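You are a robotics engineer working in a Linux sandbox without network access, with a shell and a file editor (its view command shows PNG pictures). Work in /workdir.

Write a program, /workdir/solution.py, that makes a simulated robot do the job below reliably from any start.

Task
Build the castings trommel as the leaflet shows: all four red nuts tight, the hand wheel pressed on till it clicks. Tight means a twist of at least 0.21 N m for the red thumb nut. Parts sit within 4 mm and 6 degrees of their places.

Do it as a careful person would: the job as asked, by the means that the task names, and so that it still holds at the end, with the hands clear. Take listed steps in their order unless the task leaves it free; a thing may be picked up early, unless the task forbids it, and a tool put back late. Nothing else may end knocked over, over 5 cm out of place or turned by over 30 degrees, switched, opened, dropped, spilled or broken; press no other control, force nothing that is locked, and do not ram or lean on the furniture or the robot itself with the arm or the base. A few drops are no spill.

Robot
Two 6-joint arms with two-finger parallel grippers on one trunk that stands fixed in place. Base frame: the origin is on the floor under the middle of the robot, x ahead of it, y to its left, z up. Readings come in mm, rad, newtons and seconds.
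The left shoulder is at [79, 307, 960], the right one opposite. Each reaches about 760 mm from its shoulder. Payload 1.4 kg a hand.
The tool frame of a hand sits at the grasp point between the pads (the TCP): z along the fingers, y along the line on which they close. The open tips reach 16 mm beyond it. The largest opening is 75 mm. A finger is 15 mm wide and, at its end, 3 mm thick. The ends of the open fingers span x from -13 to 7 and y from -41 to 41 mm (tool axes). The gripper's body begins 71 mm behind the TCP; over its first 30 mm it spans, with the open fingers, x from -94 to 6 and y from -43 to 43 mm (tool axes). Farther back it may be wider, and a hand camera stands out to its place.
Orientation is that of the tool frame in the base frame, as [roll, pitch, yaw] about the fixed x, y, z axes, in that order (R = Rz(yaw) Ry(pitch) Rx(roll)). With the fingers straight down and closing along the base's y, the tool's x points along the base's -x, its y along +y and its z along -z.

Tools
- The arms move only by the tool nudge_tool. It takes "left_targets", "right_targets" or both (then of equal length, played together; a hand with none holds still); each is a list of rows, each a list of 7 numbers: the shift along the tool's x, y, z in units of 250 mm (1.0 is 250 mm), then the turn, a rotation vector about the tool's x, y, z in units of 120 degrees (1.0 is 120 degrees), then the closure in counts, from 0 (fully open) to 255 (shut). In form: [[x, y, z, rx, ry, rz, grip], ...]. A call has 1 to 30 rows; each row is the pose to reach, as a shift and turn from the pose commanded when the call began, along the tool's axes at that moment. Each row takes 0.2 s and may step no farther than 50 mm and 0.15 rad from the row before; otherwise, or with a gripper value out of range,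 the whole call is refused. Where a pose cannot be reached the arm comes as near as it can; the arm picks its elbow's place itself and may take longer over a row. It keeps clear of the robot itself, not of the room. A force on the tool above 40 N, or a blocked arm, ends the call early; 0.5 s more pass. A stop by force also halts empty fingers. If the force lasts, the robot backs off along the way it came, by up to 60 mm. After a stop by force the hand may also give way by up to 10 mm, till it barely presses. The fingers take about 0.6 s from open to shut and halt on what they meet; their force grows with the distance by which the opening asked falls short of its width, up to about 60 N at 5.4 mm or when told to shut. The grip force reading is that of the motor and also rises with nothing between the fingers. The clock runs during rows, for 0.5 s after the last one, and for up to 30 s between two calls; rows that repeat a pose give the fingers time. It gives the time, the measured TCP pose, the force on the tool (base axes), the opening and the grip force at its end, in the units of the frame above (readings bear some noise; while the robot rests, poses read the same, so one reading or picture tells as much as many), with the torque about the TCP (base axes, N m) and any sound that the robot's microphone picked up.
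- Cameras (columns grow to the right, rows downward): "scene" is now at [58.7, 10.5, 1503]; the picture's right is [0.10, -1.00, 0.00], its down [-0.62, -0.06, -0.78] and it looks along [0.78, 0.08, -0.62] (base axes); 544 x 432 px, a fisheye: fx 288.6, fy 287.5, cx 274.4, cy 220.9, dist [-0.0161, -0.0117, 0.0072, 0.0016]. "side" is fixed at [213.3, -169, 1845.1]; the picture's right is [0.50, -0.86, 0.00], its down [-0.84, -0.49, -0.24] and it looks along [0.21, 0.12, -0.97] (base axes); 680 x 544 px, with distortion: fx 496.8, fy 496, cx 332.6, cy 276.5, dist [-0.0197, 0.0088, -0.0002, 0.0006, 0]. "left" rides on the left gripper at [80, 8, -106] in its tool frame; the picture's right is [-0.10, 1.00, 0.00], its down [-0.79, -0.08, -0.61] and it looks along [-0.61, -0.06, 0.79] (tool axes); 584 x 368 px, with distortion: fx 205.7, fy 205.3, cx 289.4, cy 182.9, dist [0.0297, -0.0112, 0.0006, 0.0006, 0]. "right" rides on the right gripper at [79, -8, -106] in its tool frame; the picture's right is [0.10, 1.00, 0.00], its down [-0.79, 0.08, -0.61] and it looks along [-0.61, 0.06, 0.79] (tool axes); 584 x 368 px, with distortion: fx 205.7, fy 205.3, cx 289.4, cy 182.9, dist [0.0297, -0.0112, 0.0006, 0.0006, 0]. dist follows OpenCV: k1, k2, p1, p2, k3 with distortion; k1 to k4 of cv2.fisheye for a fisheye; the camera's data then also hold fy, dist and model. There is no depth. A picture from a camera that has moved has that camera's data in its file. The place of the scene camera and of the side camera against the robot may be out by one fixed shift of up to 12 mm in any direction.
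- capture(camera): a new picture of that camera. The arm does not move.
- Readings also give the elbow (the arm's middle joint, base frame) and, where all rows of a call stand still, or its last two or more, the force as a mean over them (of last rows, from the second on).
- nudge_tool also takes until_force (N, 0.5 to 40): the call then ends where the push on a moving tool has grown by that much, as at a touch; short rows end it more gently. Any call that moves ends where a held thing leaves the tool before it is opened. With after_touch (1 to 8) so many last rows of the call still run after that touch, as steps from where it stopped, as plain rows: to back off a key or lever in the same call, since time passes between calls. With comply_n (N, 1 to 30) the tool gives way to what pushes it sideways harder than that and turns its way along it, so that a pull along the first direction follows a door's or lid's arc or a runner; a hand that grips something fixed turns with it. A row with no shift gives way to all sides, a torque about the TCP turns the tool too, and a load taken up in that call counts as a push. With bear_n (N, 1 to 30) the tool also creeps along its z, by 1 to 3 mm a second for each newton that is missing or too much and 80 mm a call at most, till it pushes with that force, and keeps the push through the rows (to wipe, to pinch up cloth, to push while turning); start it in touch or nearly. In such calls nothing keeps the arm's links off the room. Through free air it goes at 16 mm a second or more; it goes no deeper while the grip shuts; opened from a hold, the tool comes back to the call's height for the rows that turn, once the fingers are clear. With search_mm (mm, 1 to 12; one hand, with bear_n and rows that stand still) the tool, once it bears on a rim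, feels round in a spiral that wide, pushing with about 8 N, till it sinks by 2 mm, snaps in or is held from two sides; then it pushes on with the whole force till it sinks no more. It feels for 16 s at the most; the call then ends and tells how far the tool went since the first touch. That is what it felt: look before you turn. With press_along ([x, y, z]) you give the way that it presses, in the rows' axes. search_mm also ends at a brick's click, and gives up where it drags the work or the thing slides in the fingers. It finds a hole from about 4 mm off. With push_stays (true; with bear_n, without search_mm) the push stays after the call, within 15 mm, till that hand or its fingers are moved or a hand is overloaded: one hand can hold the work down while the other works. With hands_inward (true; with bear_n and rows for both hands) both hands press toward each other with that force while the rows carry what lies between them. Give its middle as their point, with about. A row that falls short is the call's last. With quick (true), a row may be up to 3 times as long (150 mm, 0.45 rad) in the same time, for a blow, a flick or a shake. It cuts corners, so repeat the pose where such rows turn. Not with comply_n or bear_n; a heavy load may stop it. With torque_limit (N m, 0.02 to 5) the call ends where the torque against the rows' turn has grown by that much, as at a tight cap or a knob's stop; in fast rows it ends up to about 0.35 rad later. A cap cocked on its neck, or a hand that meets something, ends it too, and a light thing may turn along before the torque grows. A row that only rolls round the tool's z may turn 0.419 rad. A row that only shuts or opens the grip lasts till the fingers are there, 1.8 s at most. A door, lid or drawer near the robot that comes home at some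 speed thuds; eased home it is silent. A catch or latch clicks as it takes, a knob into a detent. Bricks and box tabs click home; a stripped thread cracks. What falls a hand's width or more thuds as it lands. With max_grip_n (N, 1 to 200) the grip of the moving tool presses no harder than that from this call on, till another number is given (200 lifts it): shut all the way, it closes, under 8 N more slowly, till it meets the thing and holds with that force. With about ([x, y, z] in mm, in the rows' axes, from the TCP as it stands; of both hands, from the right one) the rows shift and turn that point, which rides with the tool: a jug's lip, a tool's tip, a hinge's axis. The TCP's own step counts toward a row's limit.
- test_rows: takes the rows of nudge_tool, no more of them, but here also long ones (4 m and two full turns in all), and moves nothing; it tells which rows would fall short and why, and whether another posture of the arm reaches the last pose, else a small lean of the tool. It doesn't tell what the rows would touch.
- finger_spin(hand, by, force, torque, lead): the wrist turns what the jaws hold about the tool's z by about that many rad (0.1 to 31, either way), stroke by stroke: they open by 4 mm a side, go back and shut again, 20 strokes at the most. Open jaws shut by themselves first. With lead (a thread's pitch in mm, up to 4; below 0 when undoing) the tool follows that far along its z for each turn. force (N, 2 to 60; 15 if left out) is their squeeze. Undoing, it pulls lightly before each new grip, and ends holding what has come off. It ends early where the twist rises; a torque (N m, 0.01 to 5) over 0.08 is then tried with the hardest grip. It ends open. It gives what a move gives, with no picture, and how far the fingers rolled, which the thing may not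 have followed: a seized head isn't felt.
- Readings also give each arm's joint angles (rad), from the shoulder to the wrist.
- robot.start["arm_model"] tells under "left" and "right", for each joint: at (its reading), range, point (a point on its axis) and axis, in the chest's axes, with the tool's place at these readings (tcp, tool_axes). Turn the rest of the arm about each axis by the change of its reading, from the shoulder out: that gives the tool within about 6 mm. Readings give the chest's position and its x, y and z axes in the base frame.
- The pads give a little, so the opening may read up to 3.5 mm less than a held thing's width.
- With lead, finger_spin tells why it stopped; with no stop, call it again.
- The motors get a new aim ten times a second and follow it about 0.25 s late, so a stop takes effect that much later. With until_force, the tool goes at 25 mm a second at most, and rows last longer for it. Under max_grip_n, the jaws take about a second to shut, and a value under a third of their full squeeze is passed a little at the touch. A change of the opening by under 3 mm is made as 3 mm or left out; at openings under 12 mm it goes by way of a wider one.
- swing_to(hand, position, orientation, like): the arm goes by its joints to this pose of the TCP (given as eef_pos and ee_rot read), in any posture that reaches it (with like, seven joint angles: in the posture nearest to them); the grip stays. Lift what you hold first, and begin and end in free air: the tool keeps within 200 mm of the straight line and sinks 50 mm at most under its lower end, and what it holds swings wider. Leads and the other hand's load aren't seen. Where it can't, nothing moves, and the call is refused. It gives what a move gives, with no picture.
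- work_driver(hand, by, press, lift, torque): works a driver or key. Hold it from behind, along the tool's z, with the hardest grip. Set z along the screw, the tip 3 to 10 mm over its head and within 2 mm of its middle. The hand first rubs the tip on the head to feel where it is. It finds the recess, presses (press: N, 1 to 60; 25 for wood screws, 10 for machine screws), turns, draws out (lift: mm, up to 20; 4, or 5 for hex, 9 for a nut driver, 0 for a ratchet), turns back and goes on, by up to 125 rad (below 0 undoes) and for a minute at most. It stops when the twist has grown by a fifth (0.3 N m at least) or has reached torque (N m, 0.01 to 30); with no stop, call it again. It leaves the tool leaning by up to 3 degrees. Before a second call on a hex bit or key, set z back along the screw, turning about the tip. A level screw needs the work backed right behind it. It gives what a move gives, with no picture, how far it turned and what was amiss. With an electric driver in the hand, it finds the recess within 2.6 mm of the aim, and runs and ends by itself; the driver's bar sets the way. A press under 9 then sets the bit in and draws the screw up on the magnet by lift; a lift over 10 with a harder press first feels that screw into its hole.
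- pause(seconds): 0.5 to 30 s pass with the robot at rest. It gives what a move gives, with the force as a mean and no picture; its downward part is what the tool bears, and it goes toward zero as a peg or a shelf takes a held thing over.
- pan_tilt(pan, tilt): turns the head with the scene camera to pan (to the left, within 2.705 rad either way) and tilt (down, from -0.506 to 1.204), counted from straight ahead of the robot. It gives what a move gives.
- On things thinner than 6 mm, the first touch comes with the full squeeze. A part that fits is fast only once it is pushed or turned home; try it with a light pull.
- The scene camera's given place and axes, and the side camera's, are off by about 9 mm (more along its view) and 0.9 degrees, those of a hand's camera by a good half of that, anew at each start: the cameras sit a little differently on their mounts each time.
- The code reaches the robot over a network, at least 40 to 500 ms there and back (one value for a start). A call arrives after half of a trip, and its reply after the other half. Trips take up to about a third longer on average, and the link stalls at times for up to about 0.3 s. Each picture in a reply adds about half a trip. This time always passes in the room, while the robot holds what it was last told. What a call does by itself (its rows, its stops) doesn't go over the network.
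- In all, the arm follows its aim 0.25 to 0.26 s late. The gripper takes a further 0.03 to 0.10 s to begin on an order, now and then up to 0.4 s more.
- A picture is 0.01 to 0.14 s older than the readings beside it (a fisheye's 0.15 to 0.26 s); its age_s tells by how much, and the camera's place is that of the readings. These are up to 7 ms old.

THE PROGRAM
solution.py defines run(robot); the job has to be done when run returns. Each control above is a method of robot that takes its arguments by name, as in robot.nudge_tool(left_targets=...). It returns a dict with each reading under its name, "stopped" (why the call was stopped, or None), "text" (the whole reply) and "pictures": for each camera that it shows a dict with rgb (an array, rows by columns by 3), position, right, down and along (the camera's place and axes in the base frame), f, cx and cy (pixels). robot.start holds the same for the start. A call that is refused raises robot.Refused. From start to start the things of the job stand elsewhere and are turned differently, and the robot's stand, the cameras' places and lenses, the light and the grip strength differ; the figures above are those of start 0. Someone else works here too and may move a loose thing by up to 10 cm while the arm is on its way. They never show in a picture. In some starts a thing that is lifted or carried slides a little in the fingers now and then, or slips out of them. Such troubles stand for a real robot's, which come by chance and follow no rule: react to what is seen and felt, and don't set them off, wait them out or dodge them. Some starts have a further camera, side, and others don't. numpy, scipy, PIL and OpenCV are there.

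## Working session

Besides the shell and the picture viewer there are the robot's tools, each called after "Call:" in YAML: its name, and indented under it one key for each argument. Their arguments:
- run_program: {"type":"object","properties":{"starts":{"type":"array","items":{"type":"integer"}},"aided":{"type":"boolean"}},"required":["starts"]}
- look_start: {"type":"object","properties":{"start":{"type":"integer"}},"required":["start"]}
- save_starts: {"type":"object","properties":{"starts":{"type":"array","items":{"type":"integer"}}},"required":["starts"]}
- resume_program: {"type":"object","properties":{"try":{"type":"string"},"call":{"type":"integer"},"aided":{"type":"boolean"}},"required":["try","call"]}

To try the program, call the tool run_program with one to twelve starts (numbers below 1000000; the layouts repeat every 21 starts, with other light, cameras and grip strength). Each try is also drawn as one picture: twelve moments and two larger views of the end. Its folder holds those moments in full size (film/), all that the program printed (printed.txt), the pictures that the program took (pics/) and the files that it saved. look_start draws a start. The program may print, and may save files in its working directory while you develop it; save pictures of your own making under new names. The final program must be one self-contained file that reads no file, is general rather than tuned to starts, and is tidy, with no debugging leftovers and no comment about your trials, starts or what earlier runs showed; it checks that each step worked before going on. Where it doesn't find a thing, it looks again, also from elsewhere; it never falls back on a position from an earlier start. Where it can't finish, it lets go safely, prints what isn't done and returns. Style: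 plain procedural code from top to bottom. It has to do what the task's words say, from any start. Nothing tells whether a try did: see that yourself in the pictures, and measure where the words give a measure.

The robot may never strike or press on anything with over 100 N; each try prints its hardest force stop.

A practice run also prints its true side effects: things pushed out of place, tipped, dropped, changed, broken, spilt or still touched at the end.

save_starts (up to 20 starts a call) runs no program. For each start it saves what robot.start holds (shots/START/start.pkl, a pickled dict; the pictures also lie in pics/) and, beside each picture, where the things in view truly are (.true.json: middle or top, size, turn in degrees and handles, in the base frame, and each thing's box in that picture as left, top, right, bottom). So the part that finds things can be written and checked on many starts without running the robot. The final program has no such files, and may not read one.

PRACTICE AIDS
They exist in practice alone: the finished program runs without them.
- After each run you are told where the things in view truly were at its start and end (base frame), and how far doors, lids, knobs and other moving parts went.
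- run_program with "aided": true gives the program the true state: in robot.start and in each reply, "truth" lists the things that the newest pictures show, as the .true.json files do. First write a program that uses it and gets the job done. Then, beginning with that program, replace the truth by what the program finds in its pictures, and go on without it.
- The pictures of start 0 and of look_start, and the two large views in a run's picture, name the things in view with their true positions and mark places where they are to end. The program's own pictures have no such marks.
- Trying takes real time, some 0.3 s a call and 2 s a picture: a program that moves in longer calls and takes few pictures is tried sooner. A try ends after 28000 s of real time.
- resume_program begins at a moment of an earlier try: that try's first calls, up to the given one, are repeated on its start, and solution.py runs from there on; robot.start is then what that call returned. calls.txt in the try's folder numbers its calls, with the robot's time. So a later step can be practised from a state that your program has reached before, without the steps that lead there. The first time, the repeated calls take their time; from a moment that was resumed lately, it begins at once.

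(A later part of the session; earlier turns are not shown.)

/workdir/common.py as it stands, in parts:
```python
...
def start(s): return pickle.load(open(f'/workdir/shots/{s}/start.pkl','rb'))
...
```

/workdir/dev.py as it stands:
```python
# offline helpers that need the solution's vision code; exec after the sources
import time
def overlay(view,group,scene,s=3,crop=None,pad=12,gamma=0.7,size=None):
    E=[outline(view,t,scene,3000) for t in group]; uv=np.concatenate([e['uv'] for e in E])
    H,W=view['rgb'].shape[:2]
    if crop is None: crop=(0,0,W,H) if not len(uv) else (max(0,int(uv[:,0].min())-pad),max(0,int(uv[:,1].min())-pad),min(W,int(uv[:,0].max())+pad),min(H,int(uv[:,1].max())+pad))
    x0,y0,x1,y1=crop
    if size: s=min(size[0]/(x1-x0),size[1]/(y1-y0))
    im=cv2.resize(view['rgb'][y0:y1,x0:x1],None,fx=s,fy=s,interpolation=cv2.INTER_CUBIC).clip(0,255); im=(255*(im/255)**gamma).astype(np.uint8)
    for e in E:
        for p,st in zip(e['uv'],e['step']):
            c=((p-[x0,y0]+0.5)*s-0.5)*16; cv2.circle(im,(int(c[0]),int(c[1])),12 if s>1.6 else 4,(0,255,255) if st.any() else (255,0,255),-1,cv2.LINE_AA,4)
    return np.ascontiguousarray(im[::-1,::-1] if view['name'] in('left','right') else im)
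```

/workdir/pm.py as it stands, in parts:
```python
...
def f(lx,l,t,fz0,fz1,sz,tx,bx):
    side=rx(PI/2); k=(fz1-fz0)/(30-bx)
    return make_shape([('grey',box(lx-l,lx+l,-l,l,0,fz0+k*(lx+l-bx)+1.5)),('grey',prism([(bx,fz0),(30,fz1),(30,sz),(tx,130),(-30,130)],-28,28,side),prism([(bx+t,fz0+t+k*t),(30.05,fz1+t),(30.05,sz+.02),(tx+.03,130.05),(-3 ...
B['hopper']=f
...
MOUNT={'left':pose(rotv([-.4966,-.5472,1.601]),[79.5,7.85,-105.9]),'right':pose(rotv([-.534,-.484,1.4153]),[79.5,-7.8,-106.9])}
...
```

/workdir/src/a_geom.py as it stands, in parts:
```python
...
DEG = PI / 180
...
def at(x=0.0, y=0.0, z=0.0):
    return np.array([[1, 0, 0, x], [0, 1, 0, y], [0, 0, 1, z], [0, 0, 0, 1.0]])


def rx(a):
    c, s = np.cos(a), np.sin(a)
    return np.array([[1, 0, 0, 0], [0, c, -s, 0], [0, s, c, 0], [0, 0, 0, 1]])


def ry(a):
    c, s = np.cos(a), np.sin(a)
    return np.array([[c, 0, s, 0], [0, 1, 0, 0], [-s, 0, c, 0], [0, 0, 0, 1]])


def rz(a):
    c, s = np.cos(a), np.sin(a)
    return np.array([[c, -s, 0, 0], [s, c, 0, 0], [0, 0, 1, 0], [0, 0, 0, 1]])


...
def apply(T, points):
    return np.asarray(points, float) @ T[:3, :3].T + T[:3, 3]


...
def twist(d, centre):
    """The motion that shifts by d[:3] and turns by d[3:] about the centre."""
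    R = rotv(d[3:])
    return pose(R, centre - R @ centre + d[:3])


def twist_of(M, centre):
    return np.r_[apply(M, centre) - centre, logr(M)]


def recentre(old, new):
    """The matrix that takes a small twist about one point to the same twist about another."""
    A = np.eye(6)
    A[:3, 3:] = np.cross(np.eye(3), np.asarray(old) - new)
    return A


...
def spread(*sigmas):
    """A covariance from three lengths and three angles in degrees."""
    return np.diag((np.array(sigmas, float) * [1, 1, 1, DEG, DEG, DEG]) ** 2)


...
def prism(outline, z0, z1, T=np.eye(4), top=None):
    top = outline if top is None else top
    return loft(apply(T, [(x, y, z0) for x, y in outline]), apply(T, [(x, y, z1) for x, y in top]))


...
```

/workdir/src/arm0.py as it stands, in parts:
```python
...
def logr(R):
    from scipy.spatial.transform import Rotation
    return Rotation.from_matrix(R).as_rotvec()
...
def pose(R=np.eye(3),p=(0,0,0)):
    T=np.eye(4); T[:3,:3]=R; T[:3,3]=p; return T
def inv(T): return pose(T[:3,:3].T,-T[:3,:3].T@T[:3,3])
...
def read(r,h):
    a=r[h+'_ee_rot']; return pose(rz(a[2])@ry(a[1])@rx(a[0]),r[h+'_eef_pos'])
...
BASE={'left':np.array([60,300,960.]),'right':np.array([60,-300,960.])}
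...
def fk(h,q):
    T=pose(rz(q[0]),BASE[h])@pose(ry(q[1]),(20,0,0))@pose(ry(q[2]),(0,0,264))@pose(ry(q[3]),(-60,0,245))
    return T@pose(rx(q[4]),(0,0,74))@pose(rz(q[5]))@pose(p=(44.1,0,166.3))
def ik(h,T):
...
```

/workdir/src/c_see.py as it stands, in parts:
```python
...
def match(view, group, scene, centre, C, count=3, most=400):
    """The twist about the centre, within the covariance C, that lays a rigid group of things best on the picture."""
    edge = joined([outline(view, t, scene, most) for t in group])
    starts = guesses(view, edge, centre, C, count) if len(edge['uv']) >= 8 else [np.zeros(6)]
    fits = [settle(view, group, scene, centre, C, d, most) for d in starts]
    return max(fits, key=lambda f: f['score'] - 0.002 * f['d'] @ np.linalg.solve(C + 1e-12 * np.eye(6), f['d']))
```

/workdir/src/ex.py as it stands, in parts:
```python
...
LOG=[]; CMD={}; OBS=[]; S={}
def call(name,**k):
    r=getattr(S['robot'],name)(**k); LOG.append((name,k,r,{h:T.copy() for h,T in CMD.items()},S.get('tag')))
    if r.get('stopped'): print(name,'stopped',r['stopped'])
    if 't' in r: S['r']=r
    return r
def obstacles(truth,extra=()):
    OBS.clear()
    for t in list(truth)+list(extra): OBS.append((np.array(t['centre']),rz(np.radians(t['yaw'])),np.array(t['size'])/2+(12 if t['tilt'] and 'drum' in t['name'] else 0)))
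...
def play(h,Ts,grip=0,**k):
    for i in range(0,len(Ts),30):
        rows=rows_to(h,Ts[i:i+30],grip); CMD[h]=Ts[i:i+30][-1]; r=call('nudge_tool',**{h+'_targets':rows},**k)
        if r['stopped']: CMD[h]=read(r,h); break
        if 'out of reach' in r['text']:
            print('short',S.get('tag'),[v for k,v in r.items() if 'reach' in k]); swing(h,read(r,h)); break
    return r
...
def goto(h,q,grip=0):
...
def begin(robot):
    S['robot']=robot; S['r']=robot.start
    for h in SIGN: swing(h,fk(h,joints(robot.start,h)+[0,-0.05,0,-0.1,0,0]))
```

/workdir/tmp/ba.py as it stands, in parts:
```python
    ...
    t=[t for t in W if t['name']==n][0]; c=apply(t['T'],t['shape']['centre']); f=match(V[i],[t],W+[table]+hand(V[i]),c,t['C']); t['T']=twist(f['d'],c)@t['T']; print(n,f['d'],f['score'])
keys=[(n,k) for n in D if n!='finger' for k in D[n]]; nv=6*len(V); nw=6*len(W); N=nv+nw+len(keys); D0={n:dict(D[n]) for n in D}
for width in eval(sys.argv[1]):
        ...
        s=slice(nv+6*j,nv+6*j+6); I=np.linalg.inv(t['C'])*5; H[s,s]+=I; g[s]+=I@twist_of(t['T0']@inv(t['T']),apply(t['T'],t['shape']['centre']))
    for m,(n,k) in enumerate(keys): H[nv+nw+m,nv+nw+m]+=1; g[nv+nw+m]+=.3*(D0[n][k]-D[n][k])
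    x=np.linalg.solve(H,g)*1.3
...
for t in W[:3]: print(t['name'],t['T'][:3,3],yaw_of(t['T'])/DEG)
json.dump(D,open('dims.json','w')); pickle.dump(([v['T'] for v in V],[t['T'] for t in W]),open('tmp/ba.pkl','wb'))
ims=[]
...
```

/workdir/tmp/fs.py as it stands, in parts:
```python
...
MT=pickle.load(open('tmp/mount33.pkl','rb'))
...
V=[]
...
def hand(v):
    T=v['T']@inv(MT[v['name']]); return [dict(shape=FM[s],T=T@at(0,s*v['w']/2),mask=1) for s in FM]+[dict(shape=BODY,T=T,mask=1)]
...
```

View /workdir/tmp/a.png

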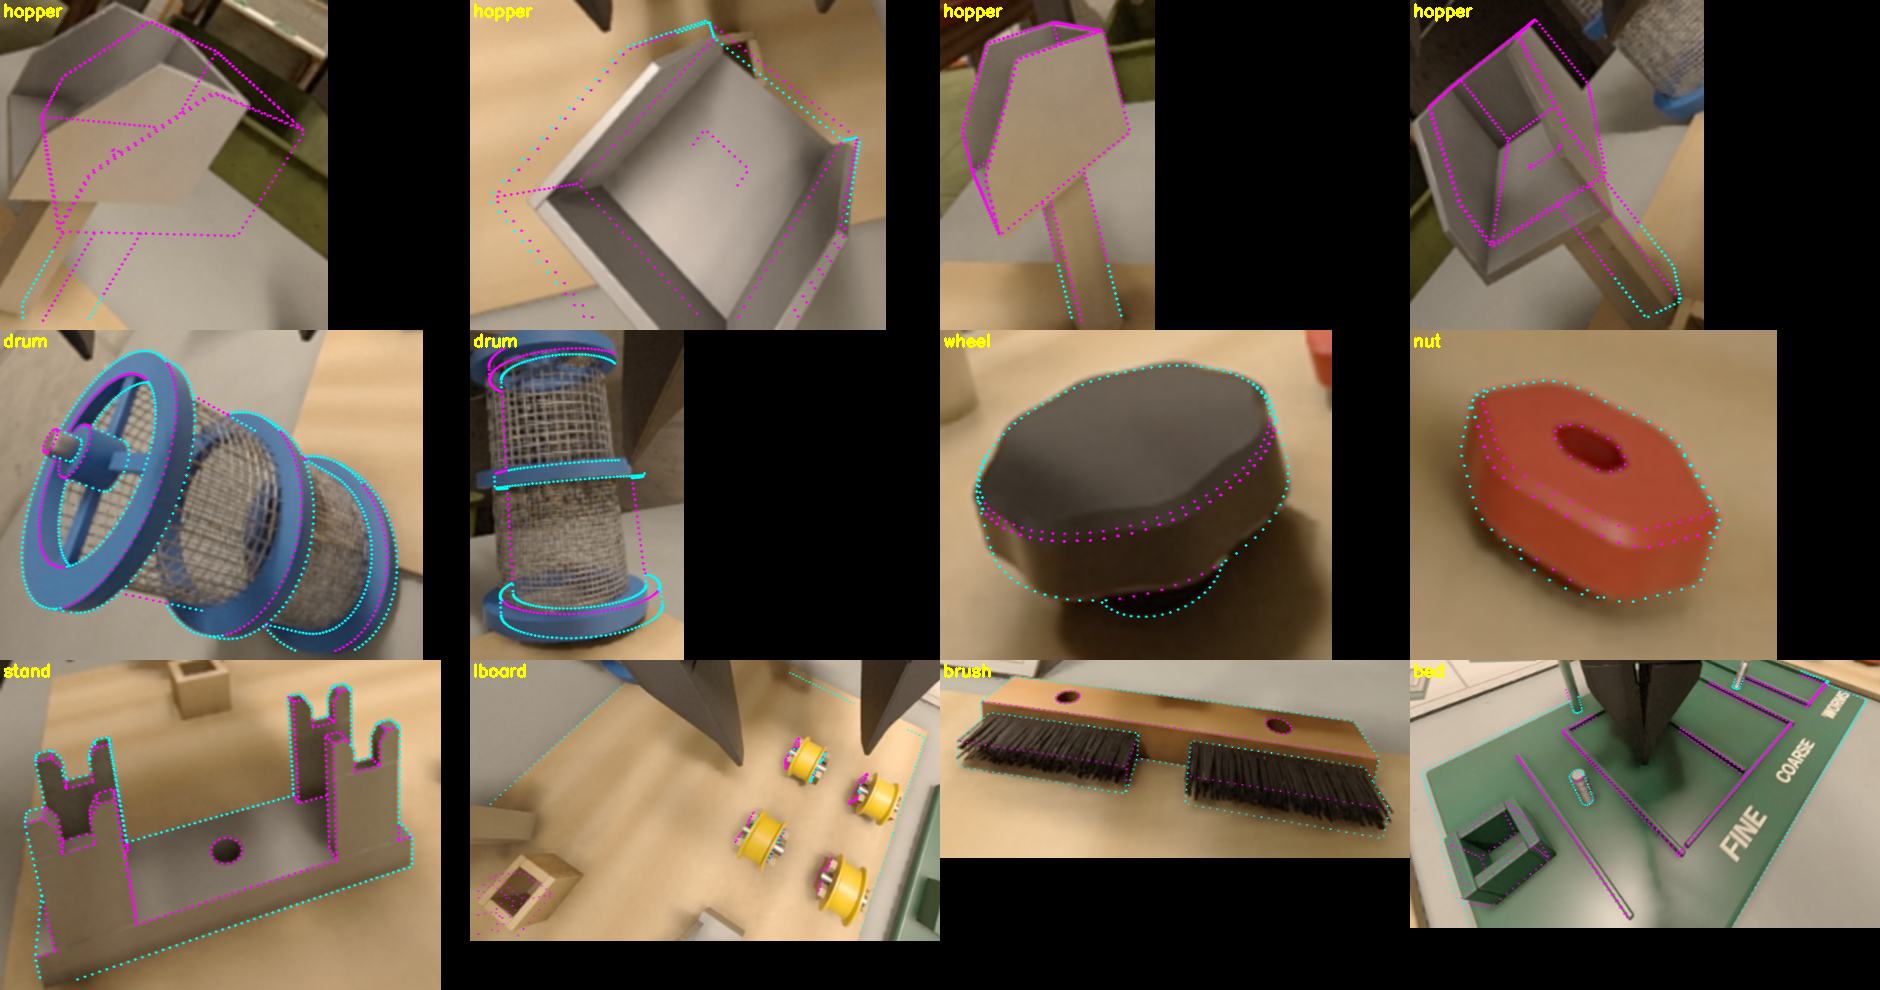

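```bash
cd /workdir; python3 - <<'EOF'
import json
D=json.load(open('dims.json'))
D['bed'].update(rw=1.2,rib=3.5); D['roller'].update(t=1.5,w=9.5,r=15.); D['lboard'].update(t0=10.8,t1=14.8,w=11.)
for n in ('black','orange','white','hopper'): D[n]['t']=1.8
for n in ('black','orange','white'): D[n]['fl']=2.
D['wheel'].update(ch=2.,z0=13.,z1=25.)
json.dump(D,open('dims.json','w'))
s=open('tmp/ba.py').read()
s=s.replace("H[nv+nw+m,nv+nw+m]+=1;","H[nv+nw+m,nv+nw+m]+=1e6 if k in('rw','fl','ch') or (k=='t' and n!='drum') or (n=='lboard' and k in('t0','t1','w')) else 1;")
s=s.replace("keys=[(n,k) for n in D","""for i in eval(sys.argv[3]):
    v=V[i]; c=(v['T']@inv(MT[v['name']]))[:3,3]
    for C in (spread(8,8,8,2,2,2),spread(3,3,3,1,1,1)):
        f=match(v,W,W+[table]+hand(v),c,C,count=5); v['T']=v['T0']=inv(twist(f['d'],c))@v['T']
keys=[(n,k) for n in D""")
s+="""
pickle.dump([dict(h=v['name'],T=v['T']@inv(MT[v['name']]),R=v['given']@inv(MOUNT[v['name']]),r={k:x for k,x in v['c']['r'].items() if k!='pictures'},cmd=v['c']['cmd'],H=H[6*i:6*i+6,6*i:6*i+6],c=v['T'][:3,3],tag=v['tag']) for i,v in enumerate(V)],open('tmp/cal33.pkl','wb'))
"""
open('tmp/ba.py','w').write(s)
s=open('pm.py').read()
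s=s.replace("box(lx-l,lx+l,-l,l,0,fz0+k*(lx+l-bx)+1.5)","prism([(lx-l,0),(lx+l,0),(lx+l,fz0+k*(lx+l-bx)),(lx-l,fz0+k*(lx-l-bx))],-l,l,side)")
open('pm.py','w').write(s)
EOF
export OMP_NUM_THREADS=1 OPENBLAS_NUM_THREADS=1; time python3 tmp/ba.py "[1.5,1.2,1,.8,.7,.6,.6,.6,.5,.5,.5]" "[('hopper',16),('hopper',15),('hopper',45),('hopper',46),('drum',42),('drum',44),('drum',41),('roller',14)]" "[15,16,18,31,38,39,41,42,44,45,46]"
```

```text
bed 0.54 h=13.5 foot=4.1 rib=4.9 stud=42.1 sr=3.2 sx=85.2 rx=45.1 ry=76.3 rr=3.7 kx=-128.7 ko=14.3 ki=10.2 kh=37.9 r1=67.8 r2=102.5 r3=149.9 yr=58.4 rw=1.2
lboard 0.43 a=141.6 b=179.7 cx=82.5 cy=56.0 kx=-67.9 ky=-85.7 ko=13.9 ki=9.5 kh=28.7 w=11.0 t0=10.8 t1=14.8 top=36.0
rboard 0.57 a=141.9 b=172.7
stand 0.49 h=12.0 hole=5.2 y=42.0 w=11.0 t0=10.6 t1=14.9 floor=41.4 slot=4.1 cw=2.4 ch=4.0
post 0.47 hole=4.6
brush 0.63 y0=-1.8 hx=44.9 hy=9.0 hole=5.1 b0=10.6 b1=74.0 z0=0.3 z1=11.3 e=-19.3
nut 0.67 z=6.3 c=9.2 hole=4.3 r=15.0 ch=1.4 k=0.4
roller 0.57 w=9.1 t=1.5 r=14.7 a=3.4
drum 0.59 t=10.9 ri=42.9 m0=84.9 m1=95.1 rm=55.9 e0=170.0 e1=180.1 hub=11.9 h1=192.1 sh=5.9
black 0.55 t=1.8 r=5.6 fl=2.0
orange 0.53 t=1.8 r=4.6 fl=2.0
hopper 0.42 lx=-4.1 l=9.1 t=1.8 fz0=86.0 fz1=70.5 sz=93.9 tx=8.0 bx=-29.9
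white 0.43 t=1.8 r=5.2 fl=2.0
wheel 0.41 r=27.4 z0=14.5 z1=25.1 hub=12.1 ch=2.0
bed [438.94  70.17 740.  ] -90.95786558980855
lboard [399.36 385.02 740.  ] -89.95230714645885
rboard [ 407.04 -250.87  740.  ] -89.51326286689766
real	1m25.779s
user	1m24.547s
sys	0m1.118s
```

View /workdir/tmp/a.png

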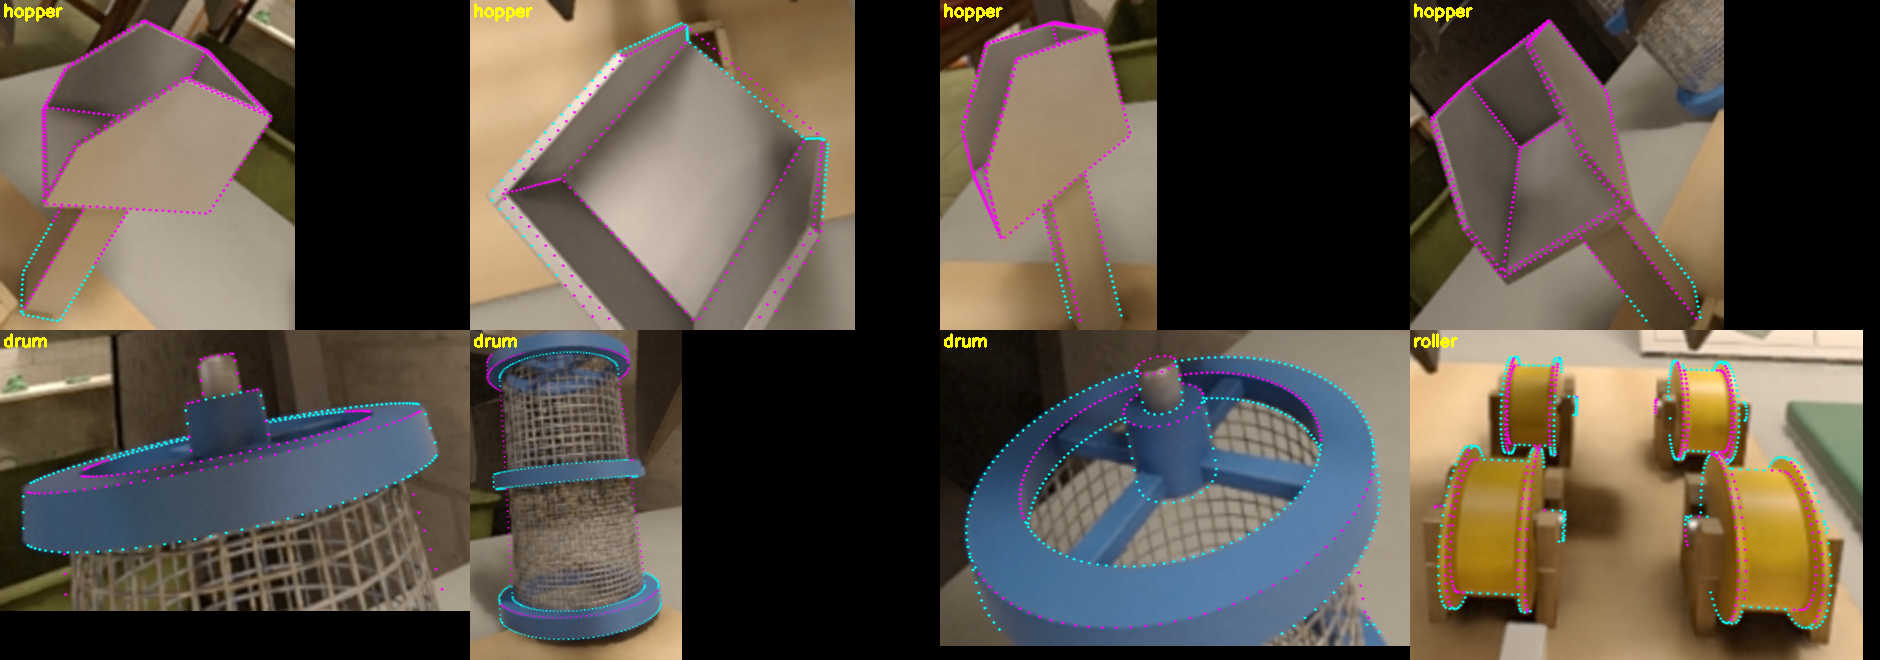

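```bash
cd /workdir
cat > tmp/t.py <<'EOF'
import sys; sys.path.insert(0,'/workdir')
from common import *
exec(open('src/a_geom.py').read())
SIGN={'left':-1,'right':1}
def joints(r,h):
    j=r[h+'_joint angles']; s=SIGN[h]
    return np.array([s*j[0],j[1],j[3],j[4],s*(j[5]-np.pi/2),s*j[6]])
def chain(h,q):
    Ts=[at(60,-300*SIGN[h],960)@rz(q[0])]
    for M in (at(20)@ry(q[1]),at(z=264)@ry(q[2]),at(-60,0,245)@ry(q[3]),at(z=74)@rx(q[4]),rz(q[5]),at(44.1,0,166.3)): Ts.append(Ts[-1]@M)
    return Ts
def jac(h,q):
    Ts=chain(h,q); p=Ts[-1][:3,3]; A=[T[:3,k] for T,k in zip(Ts,(2,1,1,1,0,2))]
    J=np.array([np.r_[np.cross(a,p-T[:3,3]),a] for a,T in zip(A,Ts)]).T
    ms=[(1,(0,0,132),1.47),(2,(-55,0,122),.98),(3,(0,0,60),.47),(4,(0,0,0),.4),(5,(0,0,80),.7)]
    tau=np.array([sum(A[j]@np.cross(apply(Ts[i],c)-Ts[j][:3,3],[0,0,-9.81*m])/1000 for i,c,m in ms if i>=j) for j in range(6)])
    return Ts,J,tau
if __name__=='__main__':
 Dt=pickle.load(open('tmp/cal33.pkl','rb'))
 for h in SIGN:
  for feats in ('q','q b','q b t','q b t g','q b t g B T','q b t g B T l','q b t g B T l s','q b t g B T l s k','q b t g B T l k'):
    A=[];y=[];Wt=[];ids=[]
    for i,d in enumerate(Dt):
        if d['h']!=h or i in (15,31,39,18,41,42,45): continue
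        q=joints(d['r'],h); Ts,J,tau=jac(h,q); R=Ts[-1]; p=R[:3,3]; RR=np.kron(np.eye(2),R[:3,:3])
        fr=J.T@np.r_[np.array(d['r'][h+'_force'])/1000,d['r'][h+'_ft_torque']]
        F=dict(q=J*DEG,b=np.eye(6)[:,:3],t=RR[:,:3],B=recentre(Ts[0][:3,3],p)[:,3:5]*DEG,T=RR[:,3:5]*DEG,g=(J*tau*DEG)[:,1:5],s=J*(q-[0,.5,1.5,.7,0,0])*DEG,k=J*fr*DEG,
          l=np.r_[np.array([Ts[0][:3,0],Ts[0][:3,1],Ts[1][:3,2],Ts[2][:3,2],Ts[3][:3,2]]).T,np.zeros((3,5))])
        A.append(np.concatenate([F[k] for k in feats.split()],1)); y.append(twist_of(d['T']@inv(d['R']),p)); M=recentre(d['c'],p)
        Wt.append(np.linalg.inv(M@np.linalg.inv(d['H'])@M.T*3+spread(.4,.4,.4,.1,.1,.1))); ids.append(i)
    H=sum(a.T@w@a for a,w in zip(A,Wt)); x=np.linalg.solve(H+np.eye(len(H))*1e-3,sum(a.T@w@b for a,w,b in zip(A,Wt,y)))
    res=np.array([b-a@x for a,b in zip(A,y)])/[1,1,1,DEG,DEG,DEG]
    print(h,feats,'rms',np.sqrt((res**2).mean(0)).round(2),'\n     ',x.round(1))
EOF
python3 tmp/t.py
```

```text
left q rms [4.93 5.6  3.98 0.45 0.35 0.24] 
      [ 0.4  2.1 -2.7  4.   0.3 -0.8]
left q b rms [1.36 1.31 1.25 0.33 0.35 0.17] 
      [-0.1 -0.5  0.6  3.6  0.2 -1.2 15.7  3.2 -2.3]
left q b t rms [1.18 1.06 1.11 0.31 0.37 0.17] 
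      [-0.2 -0.4  0.6  3.5  0.1 -1.4 16.   3.6 -3.7 -0.6  0.6 -2.5]
left q b t g rms [1.07 1.01 0.96 0.3  0.34 0.17] 
      [-0.1 -1.2  0.1  3.6  0.2 -1.3 16.4  3.4 -4.4 -0.3  0.5 -1.8  0.1  0.1  0.3 -0. ]
left q b t g B T rms [0.98 0.98 0.85 0.18 0.23 0.2 ] 
      [-0.2 -0.3  0.2  3.7  0.1 -1.3 15.3  3.5 -3.9 -0.3  0.5 -0.7  0.1  0.   0.5  0.8 -0.1 -0.8  0.1 -0.1]
left q b t g B T l rms [0.95 0.96 0.85 0.16 0.22 0.19] 
      [-0.1  0.   0.2  3.7  0.1 -1.3 15.5  3.9 -4.5 -0.3  0.4 -1.1  0.  -0.   0.5  0.7 -0.1 -0.8  0.1 -0.1  0.1 -0.7 -0.2 -1.2  0. ]
left q b t g B T l s rms [0.95 0.96 0.84 0.16 0.22 0.18] 
      [-0.1  0.5  0.1  3.4  0.1 -1.2 14.8  4.  -3.  -0.3  0.3 -1.  -0.   0.   0.8  1.3 -0.1 -0.9  0.1 -0.1  2.9 -0.9 -2.  -2.7  0.  -0.1  0.7  0.4  0.4  0.3 -0.1]
left q b t g B T l s k rms [0.7  0.73 0.74 0.16 0.14 0.16] 
      [-0.1  0.1 -0.   3.5  0.1 -1.2 15.2  4.  -2.5 -0.5  0.4 -0.9  0.   0.   0.8 -0.5 -0.1 -0.7  0.1 -0.2  2.1 -1.  -2.1 -2.   0.1  0.   0.6  0.4  0.4 -0.8 -0.1  0.   0.1
 -0.   0.   1.2 -0.3]
left q b t g B T l k rms [0.72 0.74 0.76 0.15 0.15 0.16] 
      [-0.1 -0.2  0.1  3.8  0.1 -1.2 15.4  4.1 -4.4 -0.5  0.4 -1.1  0.   0.   0.5  1.2 -0.1 -0.7  0.1 -0.2 -0.5 -0.9 -0.2 -0.2  0.1 -0.   0.1 -0.   0.   1.2 -0.3]
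right q rms [2.8  2.65 1.91 0.45 0.32 0.2 ] 
      [-0.   1.2 -1.7  2.1  0.9  0.4]
right q b rms [1.38 0.97 1.62 0.42 0.38 0.18] 
      [ 0.4  0.2  0.1  1.5  0.9  0.7  7.9 -1.9  0.4]
right q b t rms [1.26 0.97 1.47 0.4  0.4  0.17] 
      [ 0.3  0.2  0.2  1.6  1.   0.6  8.4 -1.3 -1.9 -0.5  0.1 -2.1]
right q b t g rms [1.05 1.01 1.42 0.36 0.36 0.16] 
      [ 0.3 -0.6 -0.6  1.7  1.   0.6  8.8 -0.9 -2.9 -0.8  0.1 -1.6  0.   0.2  0.2  0.2]
right q b t g B T rms [0.71 0.77 0.32 0.12 0.09 0.14] 
      [ 0.4  0.3 -0.2  2.   0.9  0.8  7.  -0.8 -3.2 -0.1 -0.2 -0.4  0.  -0.   0.6  1.  -0.2 -1.  -0.2 -0. ]
right q b t g B T l rms [0.66 0.77 0.3  0.13 0.08 0.14] 
      [ 0.4  0.6 -0.7  2.3  0.9  0.8  6.8 -0.9 -5.1 -0.1 -0.2 -0.   0.   0.   0.5  1.1 -0.2 -1.  -0.2 -0.  -2.  -0.   1.2  0.6 -0.9]
right q b t g B T l s rms [0.65 0.73 0.3  0.13 0.08 0.13] 
      [ 0.4  0.7 -0.4  1.9  0.9  0.8  6.6 -0.9 -3.  -0.  -0.1  0.   0.  -0.   0.9 -0.4 -0.2 -1.  -0.2 -0.   0.6  0.1 -0.5 -0.6 -0.9 -0.   0.4  0.3  0.5 -0.7 -0. ]
right q b t g B T l s k rms [0.63 0.73 0.29 0.13 0.08 0.13] 
      [ 0.3  0.5 -0.2  1.8  1.   0.8  6.5 -0.8 -3.2 -0.1 -0.  -0.1  0.  -0.1  1.1 -0.1 -0.2 -1.  -0.2 -0.   1.7  0.  -1.1 -1.4 -1.1 -0.1  0.4  0.4  0.7 -0.5 -0.  -0.1 -0.
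  0.   0.  -0.  -0.1]
right q b t g B T l k rms [0.66 0.76 0.3  0.12 0.09 0.14] 
      [ 0.3  0.6 -0.6  2.2  1.   0.8  7.1 -0.8 -5.1 -0.1 -0.2 -0.1  0.  -0.   0.5  1.1 -0.2 -1.  -0.2 -0.  -1.9  0.1  1.2  0.3 -0.9 -0.   0.  -0.  -0.  -0.1 -0. ]
```

```bash
cd /workdir
cp tmp/t.py tmp/armfit.py; cat > tmp/t.py <<'EOF'
__name__='x'
exec(open('/workdir/tmp/armfit.py').read())
import importlib.util
A={}; exec(open('src/arm0.py').read(),A)
L=pickle.load(open('runs/005_start33/log.pkl','rb'))
E=[e for e in L if e[4] in('id','drum','hopper','hand') and 't' in e[2]]
for h in SIGN:
    d=[];t=[]
    for e in E:
        r=e[2]; q=(joints(r,h)+A['ik'](h,A['read'](r,h)))/2; J=jac(h,q)[1]
        d.append(A['ik'](h,e[3][h])-q); t.append(J.T@np.r_[np.array(r[h+'_force'])/1000,r[h+'_ft_torque']])
    d=np.array(d);t=np.array(t)
    for j in range(6):
        p=np.polyfit(d[:,j],t[:,j],1); print(h,j,p,'res',np.std(t[:,j]-np.polyval(p,d[:,j])).round(3),'lag pct',np.percentile(d[:,j]*1000,[3,20,50,80,97]).round(1))
EOF
python3 tmp/t.py
cat > src/e2.py <<'EOF'
def run(robot):
  try:
    obstacles(robot.start['truth']); begin(robot)
    goto('right',[-0.3,-0.3,1.5,1.2,0,0])
    h='left'; Bs=pose(p=BASE[h]+[15.3,3.5,-3.9])@pose(ry(np.radians(-.8)))@pose(p=-BASE[h]); off=np.radians([-.2,0,.2,3.7,.1,-1.3])
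    def cmd(T): return fk(h,ik(h,inv(Bs)@T)-off)
    def say(r):
        T=Bs@fk(h,joints(r,h)+off); b=[t for t in r['truth'] if 'bed' in t['name']]
        print(T[:3,3].round(1),np.degrees(logr(T[:3,:3]@R.T)).round(1),r['left_force'],r['left_ft_torque'],r['left_width'],[(t['centre'],t['yaw'],t['tilt']) for t in b],[v for k,v in r.items() if 'ound' in k or 'heard' in k])
    R=rz(np.radians(-1))@ry(np.pi)
    goto(h,ik(h,cmd(pose(R,(441,199,900)))),60)
    say(play(h,[cmd(pose(R,(441,199,z))) for z in (860,820,800,790,780,776)],60)); call('capture',camera=h)
    say(play(h,[CMD[h]],255)); call('capture',camera=h)
    for z in (800,820,840,860): say(play(h,[cmd(pose(R,(441,199,z+d))) for d in (-10,0)],255))
    call('capture',camera=h)
    for x in (420,400,380,360): say(play(h,[cmd(pose(R,(x+d,199,860))) for d in (10,0)],255))
    call('capture',camera=h)
    say(play(h,[cmd(pose(R,(360,199,z))) for z in (840,820,800,785,775)],255))
    for x in (340,320): say(play(h,[cmd(pose(R,(x+d,199,775))) for d in (10,0)],255))
    say(play(h,[read(S['r'],h)],255));say(play(h,[CMD[h]],60)); T=CMD[h]
    say(play(h,[pose(p=(0,0,40*i))@T for i in range(1,4)],60))
  finally:
    pickle.dump(LOG,open('log.pkl','wb'))
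EOF
cat src/arm0.py src/ex.py src/e2.py > solution.py
```

```text
left 0 [-28.179   0.036] res 0.462 lag pct [-6.4 -4.3 -1.6  2.3  5.6]
left 1 [14.064  0.075] res 0.528 lag pct [-9.5 -4.7  0.7  6.2  9.8]
left 2 [-68.744  -0.003] res 1.409 lag pct [-15.3  -6.3  -2.9   3.4   7. ]
left 3 [-8.845  0.074] res 1.049 lag pct [-9.4 -3.3  1.8  6.1 12.2]
left 4 [ 6.562 -0.011] res 0.119 lag pct [-6.2 -4.4  0.6  4.3  6.9]
left 5 [-6.391 -0.005] res 0.106 lag pct [-7.3 -4.4 -0.7  3.7  8. ]
right 0 [-20.259   0.047] res 0.258 lag pct [-4.  -2.6  0.7  3.8  5.9]
right 1 [-49.301   0.036] res 0.969 lag pct [-15.5  -5.1   0.3   5.4   9.2]
right 2 [34.447 -0.029] res 1.966 lag pct [-8.7 -5.1 -0.8  5.5 12.7]
right 3 [-59.121  -0.086] res 1.529 lag pct [-8.4 -4.4 -0.8  2.6  8.1]
right 4 [-1.5   -0.018] res 0.091 lag pct [-7.5 -3.6 -0.4  5.5  7.8]
right 5 [-4.586  0.001] res 0.066 lag pct [-5.3 -1.3  0.9  2.9  5.5]
```

Call:
run_program:
  starts: [33]
  aided: true

```text
start 33: the program crashed; ended at 23 s after 22 calls; force stops 0; side effects: trommel bed is still touched; picture: runs/006_start33/film.png
truly, at the start (base frame, mm): trommel bed plate middle [439.0, 70.0, 810.0], turned -91.0 degrees; roller stand middle [250.0, 236.0, 775.0], turned -158.0 degrees; white brush post middle [409.0, -133.0, 796.0], turned -89.0 degrees; roller stand middle [310.0, 329.0, 775.0], turned -90.0 degrees; white brush post middle [410.0, -183.0, 796.0], turned -89.0 degrees; yellow roller middle [421.0, 270.0, 769.0], turned -90.0 degrees; yellow roller middle [421.0, 332.0, 769.0], turned -90.0 degrees; yellow roller middle [487.0, 270.0, 769.0], turned -90.0 degrees; yellow roller middle [487.0, 332.0, 769.0], turned -90.0 degrees; black catch pan middle [254.0, -389.0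, 765.0], turned -21.0 degrees; orange catch pan middle [305.0, -270.0, 765.0], turned -89.0 degrees; white catch pan middle [430.0, -392.0, 765.0], turned -116.0 degrees; mesh brush middle [554.0, -229.0, 757.0], turned -89.0 degrees; mesh drum middle [532.0, 546.0, 849.0], turned -84.0 degrees; feed hopper middle [343.0, 488.0, 814.0], turned -141.0 degrees; red thumb nut middle [490.0, -282.0, 757.0], turned -42.0 degrees
truly, at the end (base frame, mm): trommel bed plate middle [393.0, 92.0, 813.0], turned -83.0 degrees; roller stand middle [250.0, 236.0, 775.0], turned -158.0 degrees; white brush post middle [409.0, -133.0, 796.0], turned -89.0 degrees; roller stand middle [310.0, 329.0, 775.0], turned -90.0 degrees; white brush post middle [410.0, -183.0, 796.0], turned -89.0 degrees; yellow roller middle [421.0, 270.0, 769.0], turned -90.0 degrees; yellow roller middle [421.0, 332.0, 769.0], turned -90.0 degrees; yellow roller middle [487.0, 270.0, 769.0], turned -90.0 degrees; yellow roller middle [487.0, 332.0, 769.0], turned -90.0 degrees; black catch pan middle [254.0, -389.0, 765.0], turned -21.0 degrees; orange catch pan middle [305.0, -270.0, 765.0], turned -89.0 degrees; white catch pan middle [430.0, -392.0, 765.0], turned -116.0 degrees; mesh brush middle [554.0, -229.0, 757.0], turned -89.0 degrees; mesh drum middle [532.0, 546.0, 849.0], turned -84.0 degrees; feed hopper middle [343.0, 488.0, 814.0], turned -141.0 degrees; red thumb nut middle [490.0, -282.0, 757.0], turned -42.0 degrees
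10.0], -91.0, 0)] []
[440.5 198.7 778.1] [-0.2 -0.1 -0. ] [-1.1, -0.8, 4.6] [-0.03, 0.09, 0.08] 29.2 [([439.0, 70.0, 810.0], -91.0, 0)] []
[439.5 198.1 780.7] [-0.2  0.  -0.1] [-3.0, 0.2, -10.2] [-0.08, 0.09, -0.05] 29.2 [([439.0, 70.0, 810.0], -91.0, 0)] []
[440.4 198.3 788. ] [ 0.8  0.2 -0.1] [5.5, -4.3, -18.9] [0.55, -0.25, 0.08] 29.2 [([440.0, 69.0, 813.0], -91.0, 1)] []
[440.9 197.6 794.8] [ 1.7  0.6 -0.3] [-2.6, -2.6, -20.3] [0.82, -0.3, -0.03] 29.4 [([440.0, 67.0, 816.0], -91.0, 3)] []
[441.3 196.5 806.2] [ 2.3  1.3 -0.3] [-10.4, -1.3, -20.9] [0.93, -0.47, -0.07] 29.8 [([440.0, 65.0, 821.0], -91.0, 5)] []
[426.4 198.6 814.7] [2.7 0.  2.5] [6.6, -5.9, -23.4] [1.03, -0.04, 0.47] 30.3 [([432.0, 67.0, 825.0], -88.0, 7)] []
[412.4 200.  817.9] [ 2.6 -1.2  4.4] [9.3, -4.6, -20.2] [0.69, -0.11, 0.67] 30.4 [([426.0, 70.0, 827.0], -86.0, 7)] []
[397.  202.2 821.4] [ 2.7 -2.5  5.9] [15.3, -5.4, -21.8] [0.5, -0.14, 0.84] 30.8 [([416.0, 74.0, 829.0], -83.0, 8)] []
[374.6 208.8 825.9] [ 4.1 -2.2  5.8] [13.6, -3.0, -21.5] [0.59, -0.15, 0.74] 30.8 [([394.0, 81.0, 832.0], -83.0, 9)] []
[374.6 214.7 786.5] [ 2.9 -2.9  6.4] [0.5, 7.0, 7.3] [-0.74, -0.22, 0.95] 29.8 [([393.0, 92.0, 813.0], -83.0, 1)] []
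[373.1 213.9 786.3] [ 2.1 -6.2  6. ] [6.9, 8.2, 6.6] [-0.98, 0.46, 0.73] 29.6 [([393.0, 92.0, 813.0], -83.0, 1)] []
[371.5 213.3 785.5] [  2.3 -10.4   6. ] [10.3, 9.8, 5.2] [-1.03, 0.35, 0.6] 29.6 [([393.0, 92.0, 813.0], -83.0, 1)] []
Traceback (most recent call last):
  File "solution.py", line 124, in run
    say(play(h,[read(S['r'],h)],255));say(play(h,[CMD[h]],60)); T=CMD[h]
        ~~~~^^^^^^^^^^^^^^^^^^^^^^^^
  File "solution.py", line 71, in play
    rows=rows_to(h,Ts[i:i+30],grip); CMD[h]=Ts[i:i+30][-1]; r=call('nudge_tool',**{h+'_targets':rows},**k)
                                                              ~~~~^^^^^^^^^^^^^^^^^^^^^^^^^^^^^^^^^^^^^^^^
  File "solution.py", line 48, in call
    r=getattr(S['robot'],name)(**k); LOG.append((name,k,r,{h:T.copy() for h,T in CMD.items()},S.get('tag')))
Refused: row 1 steps farther than a row can; nothing moved
```

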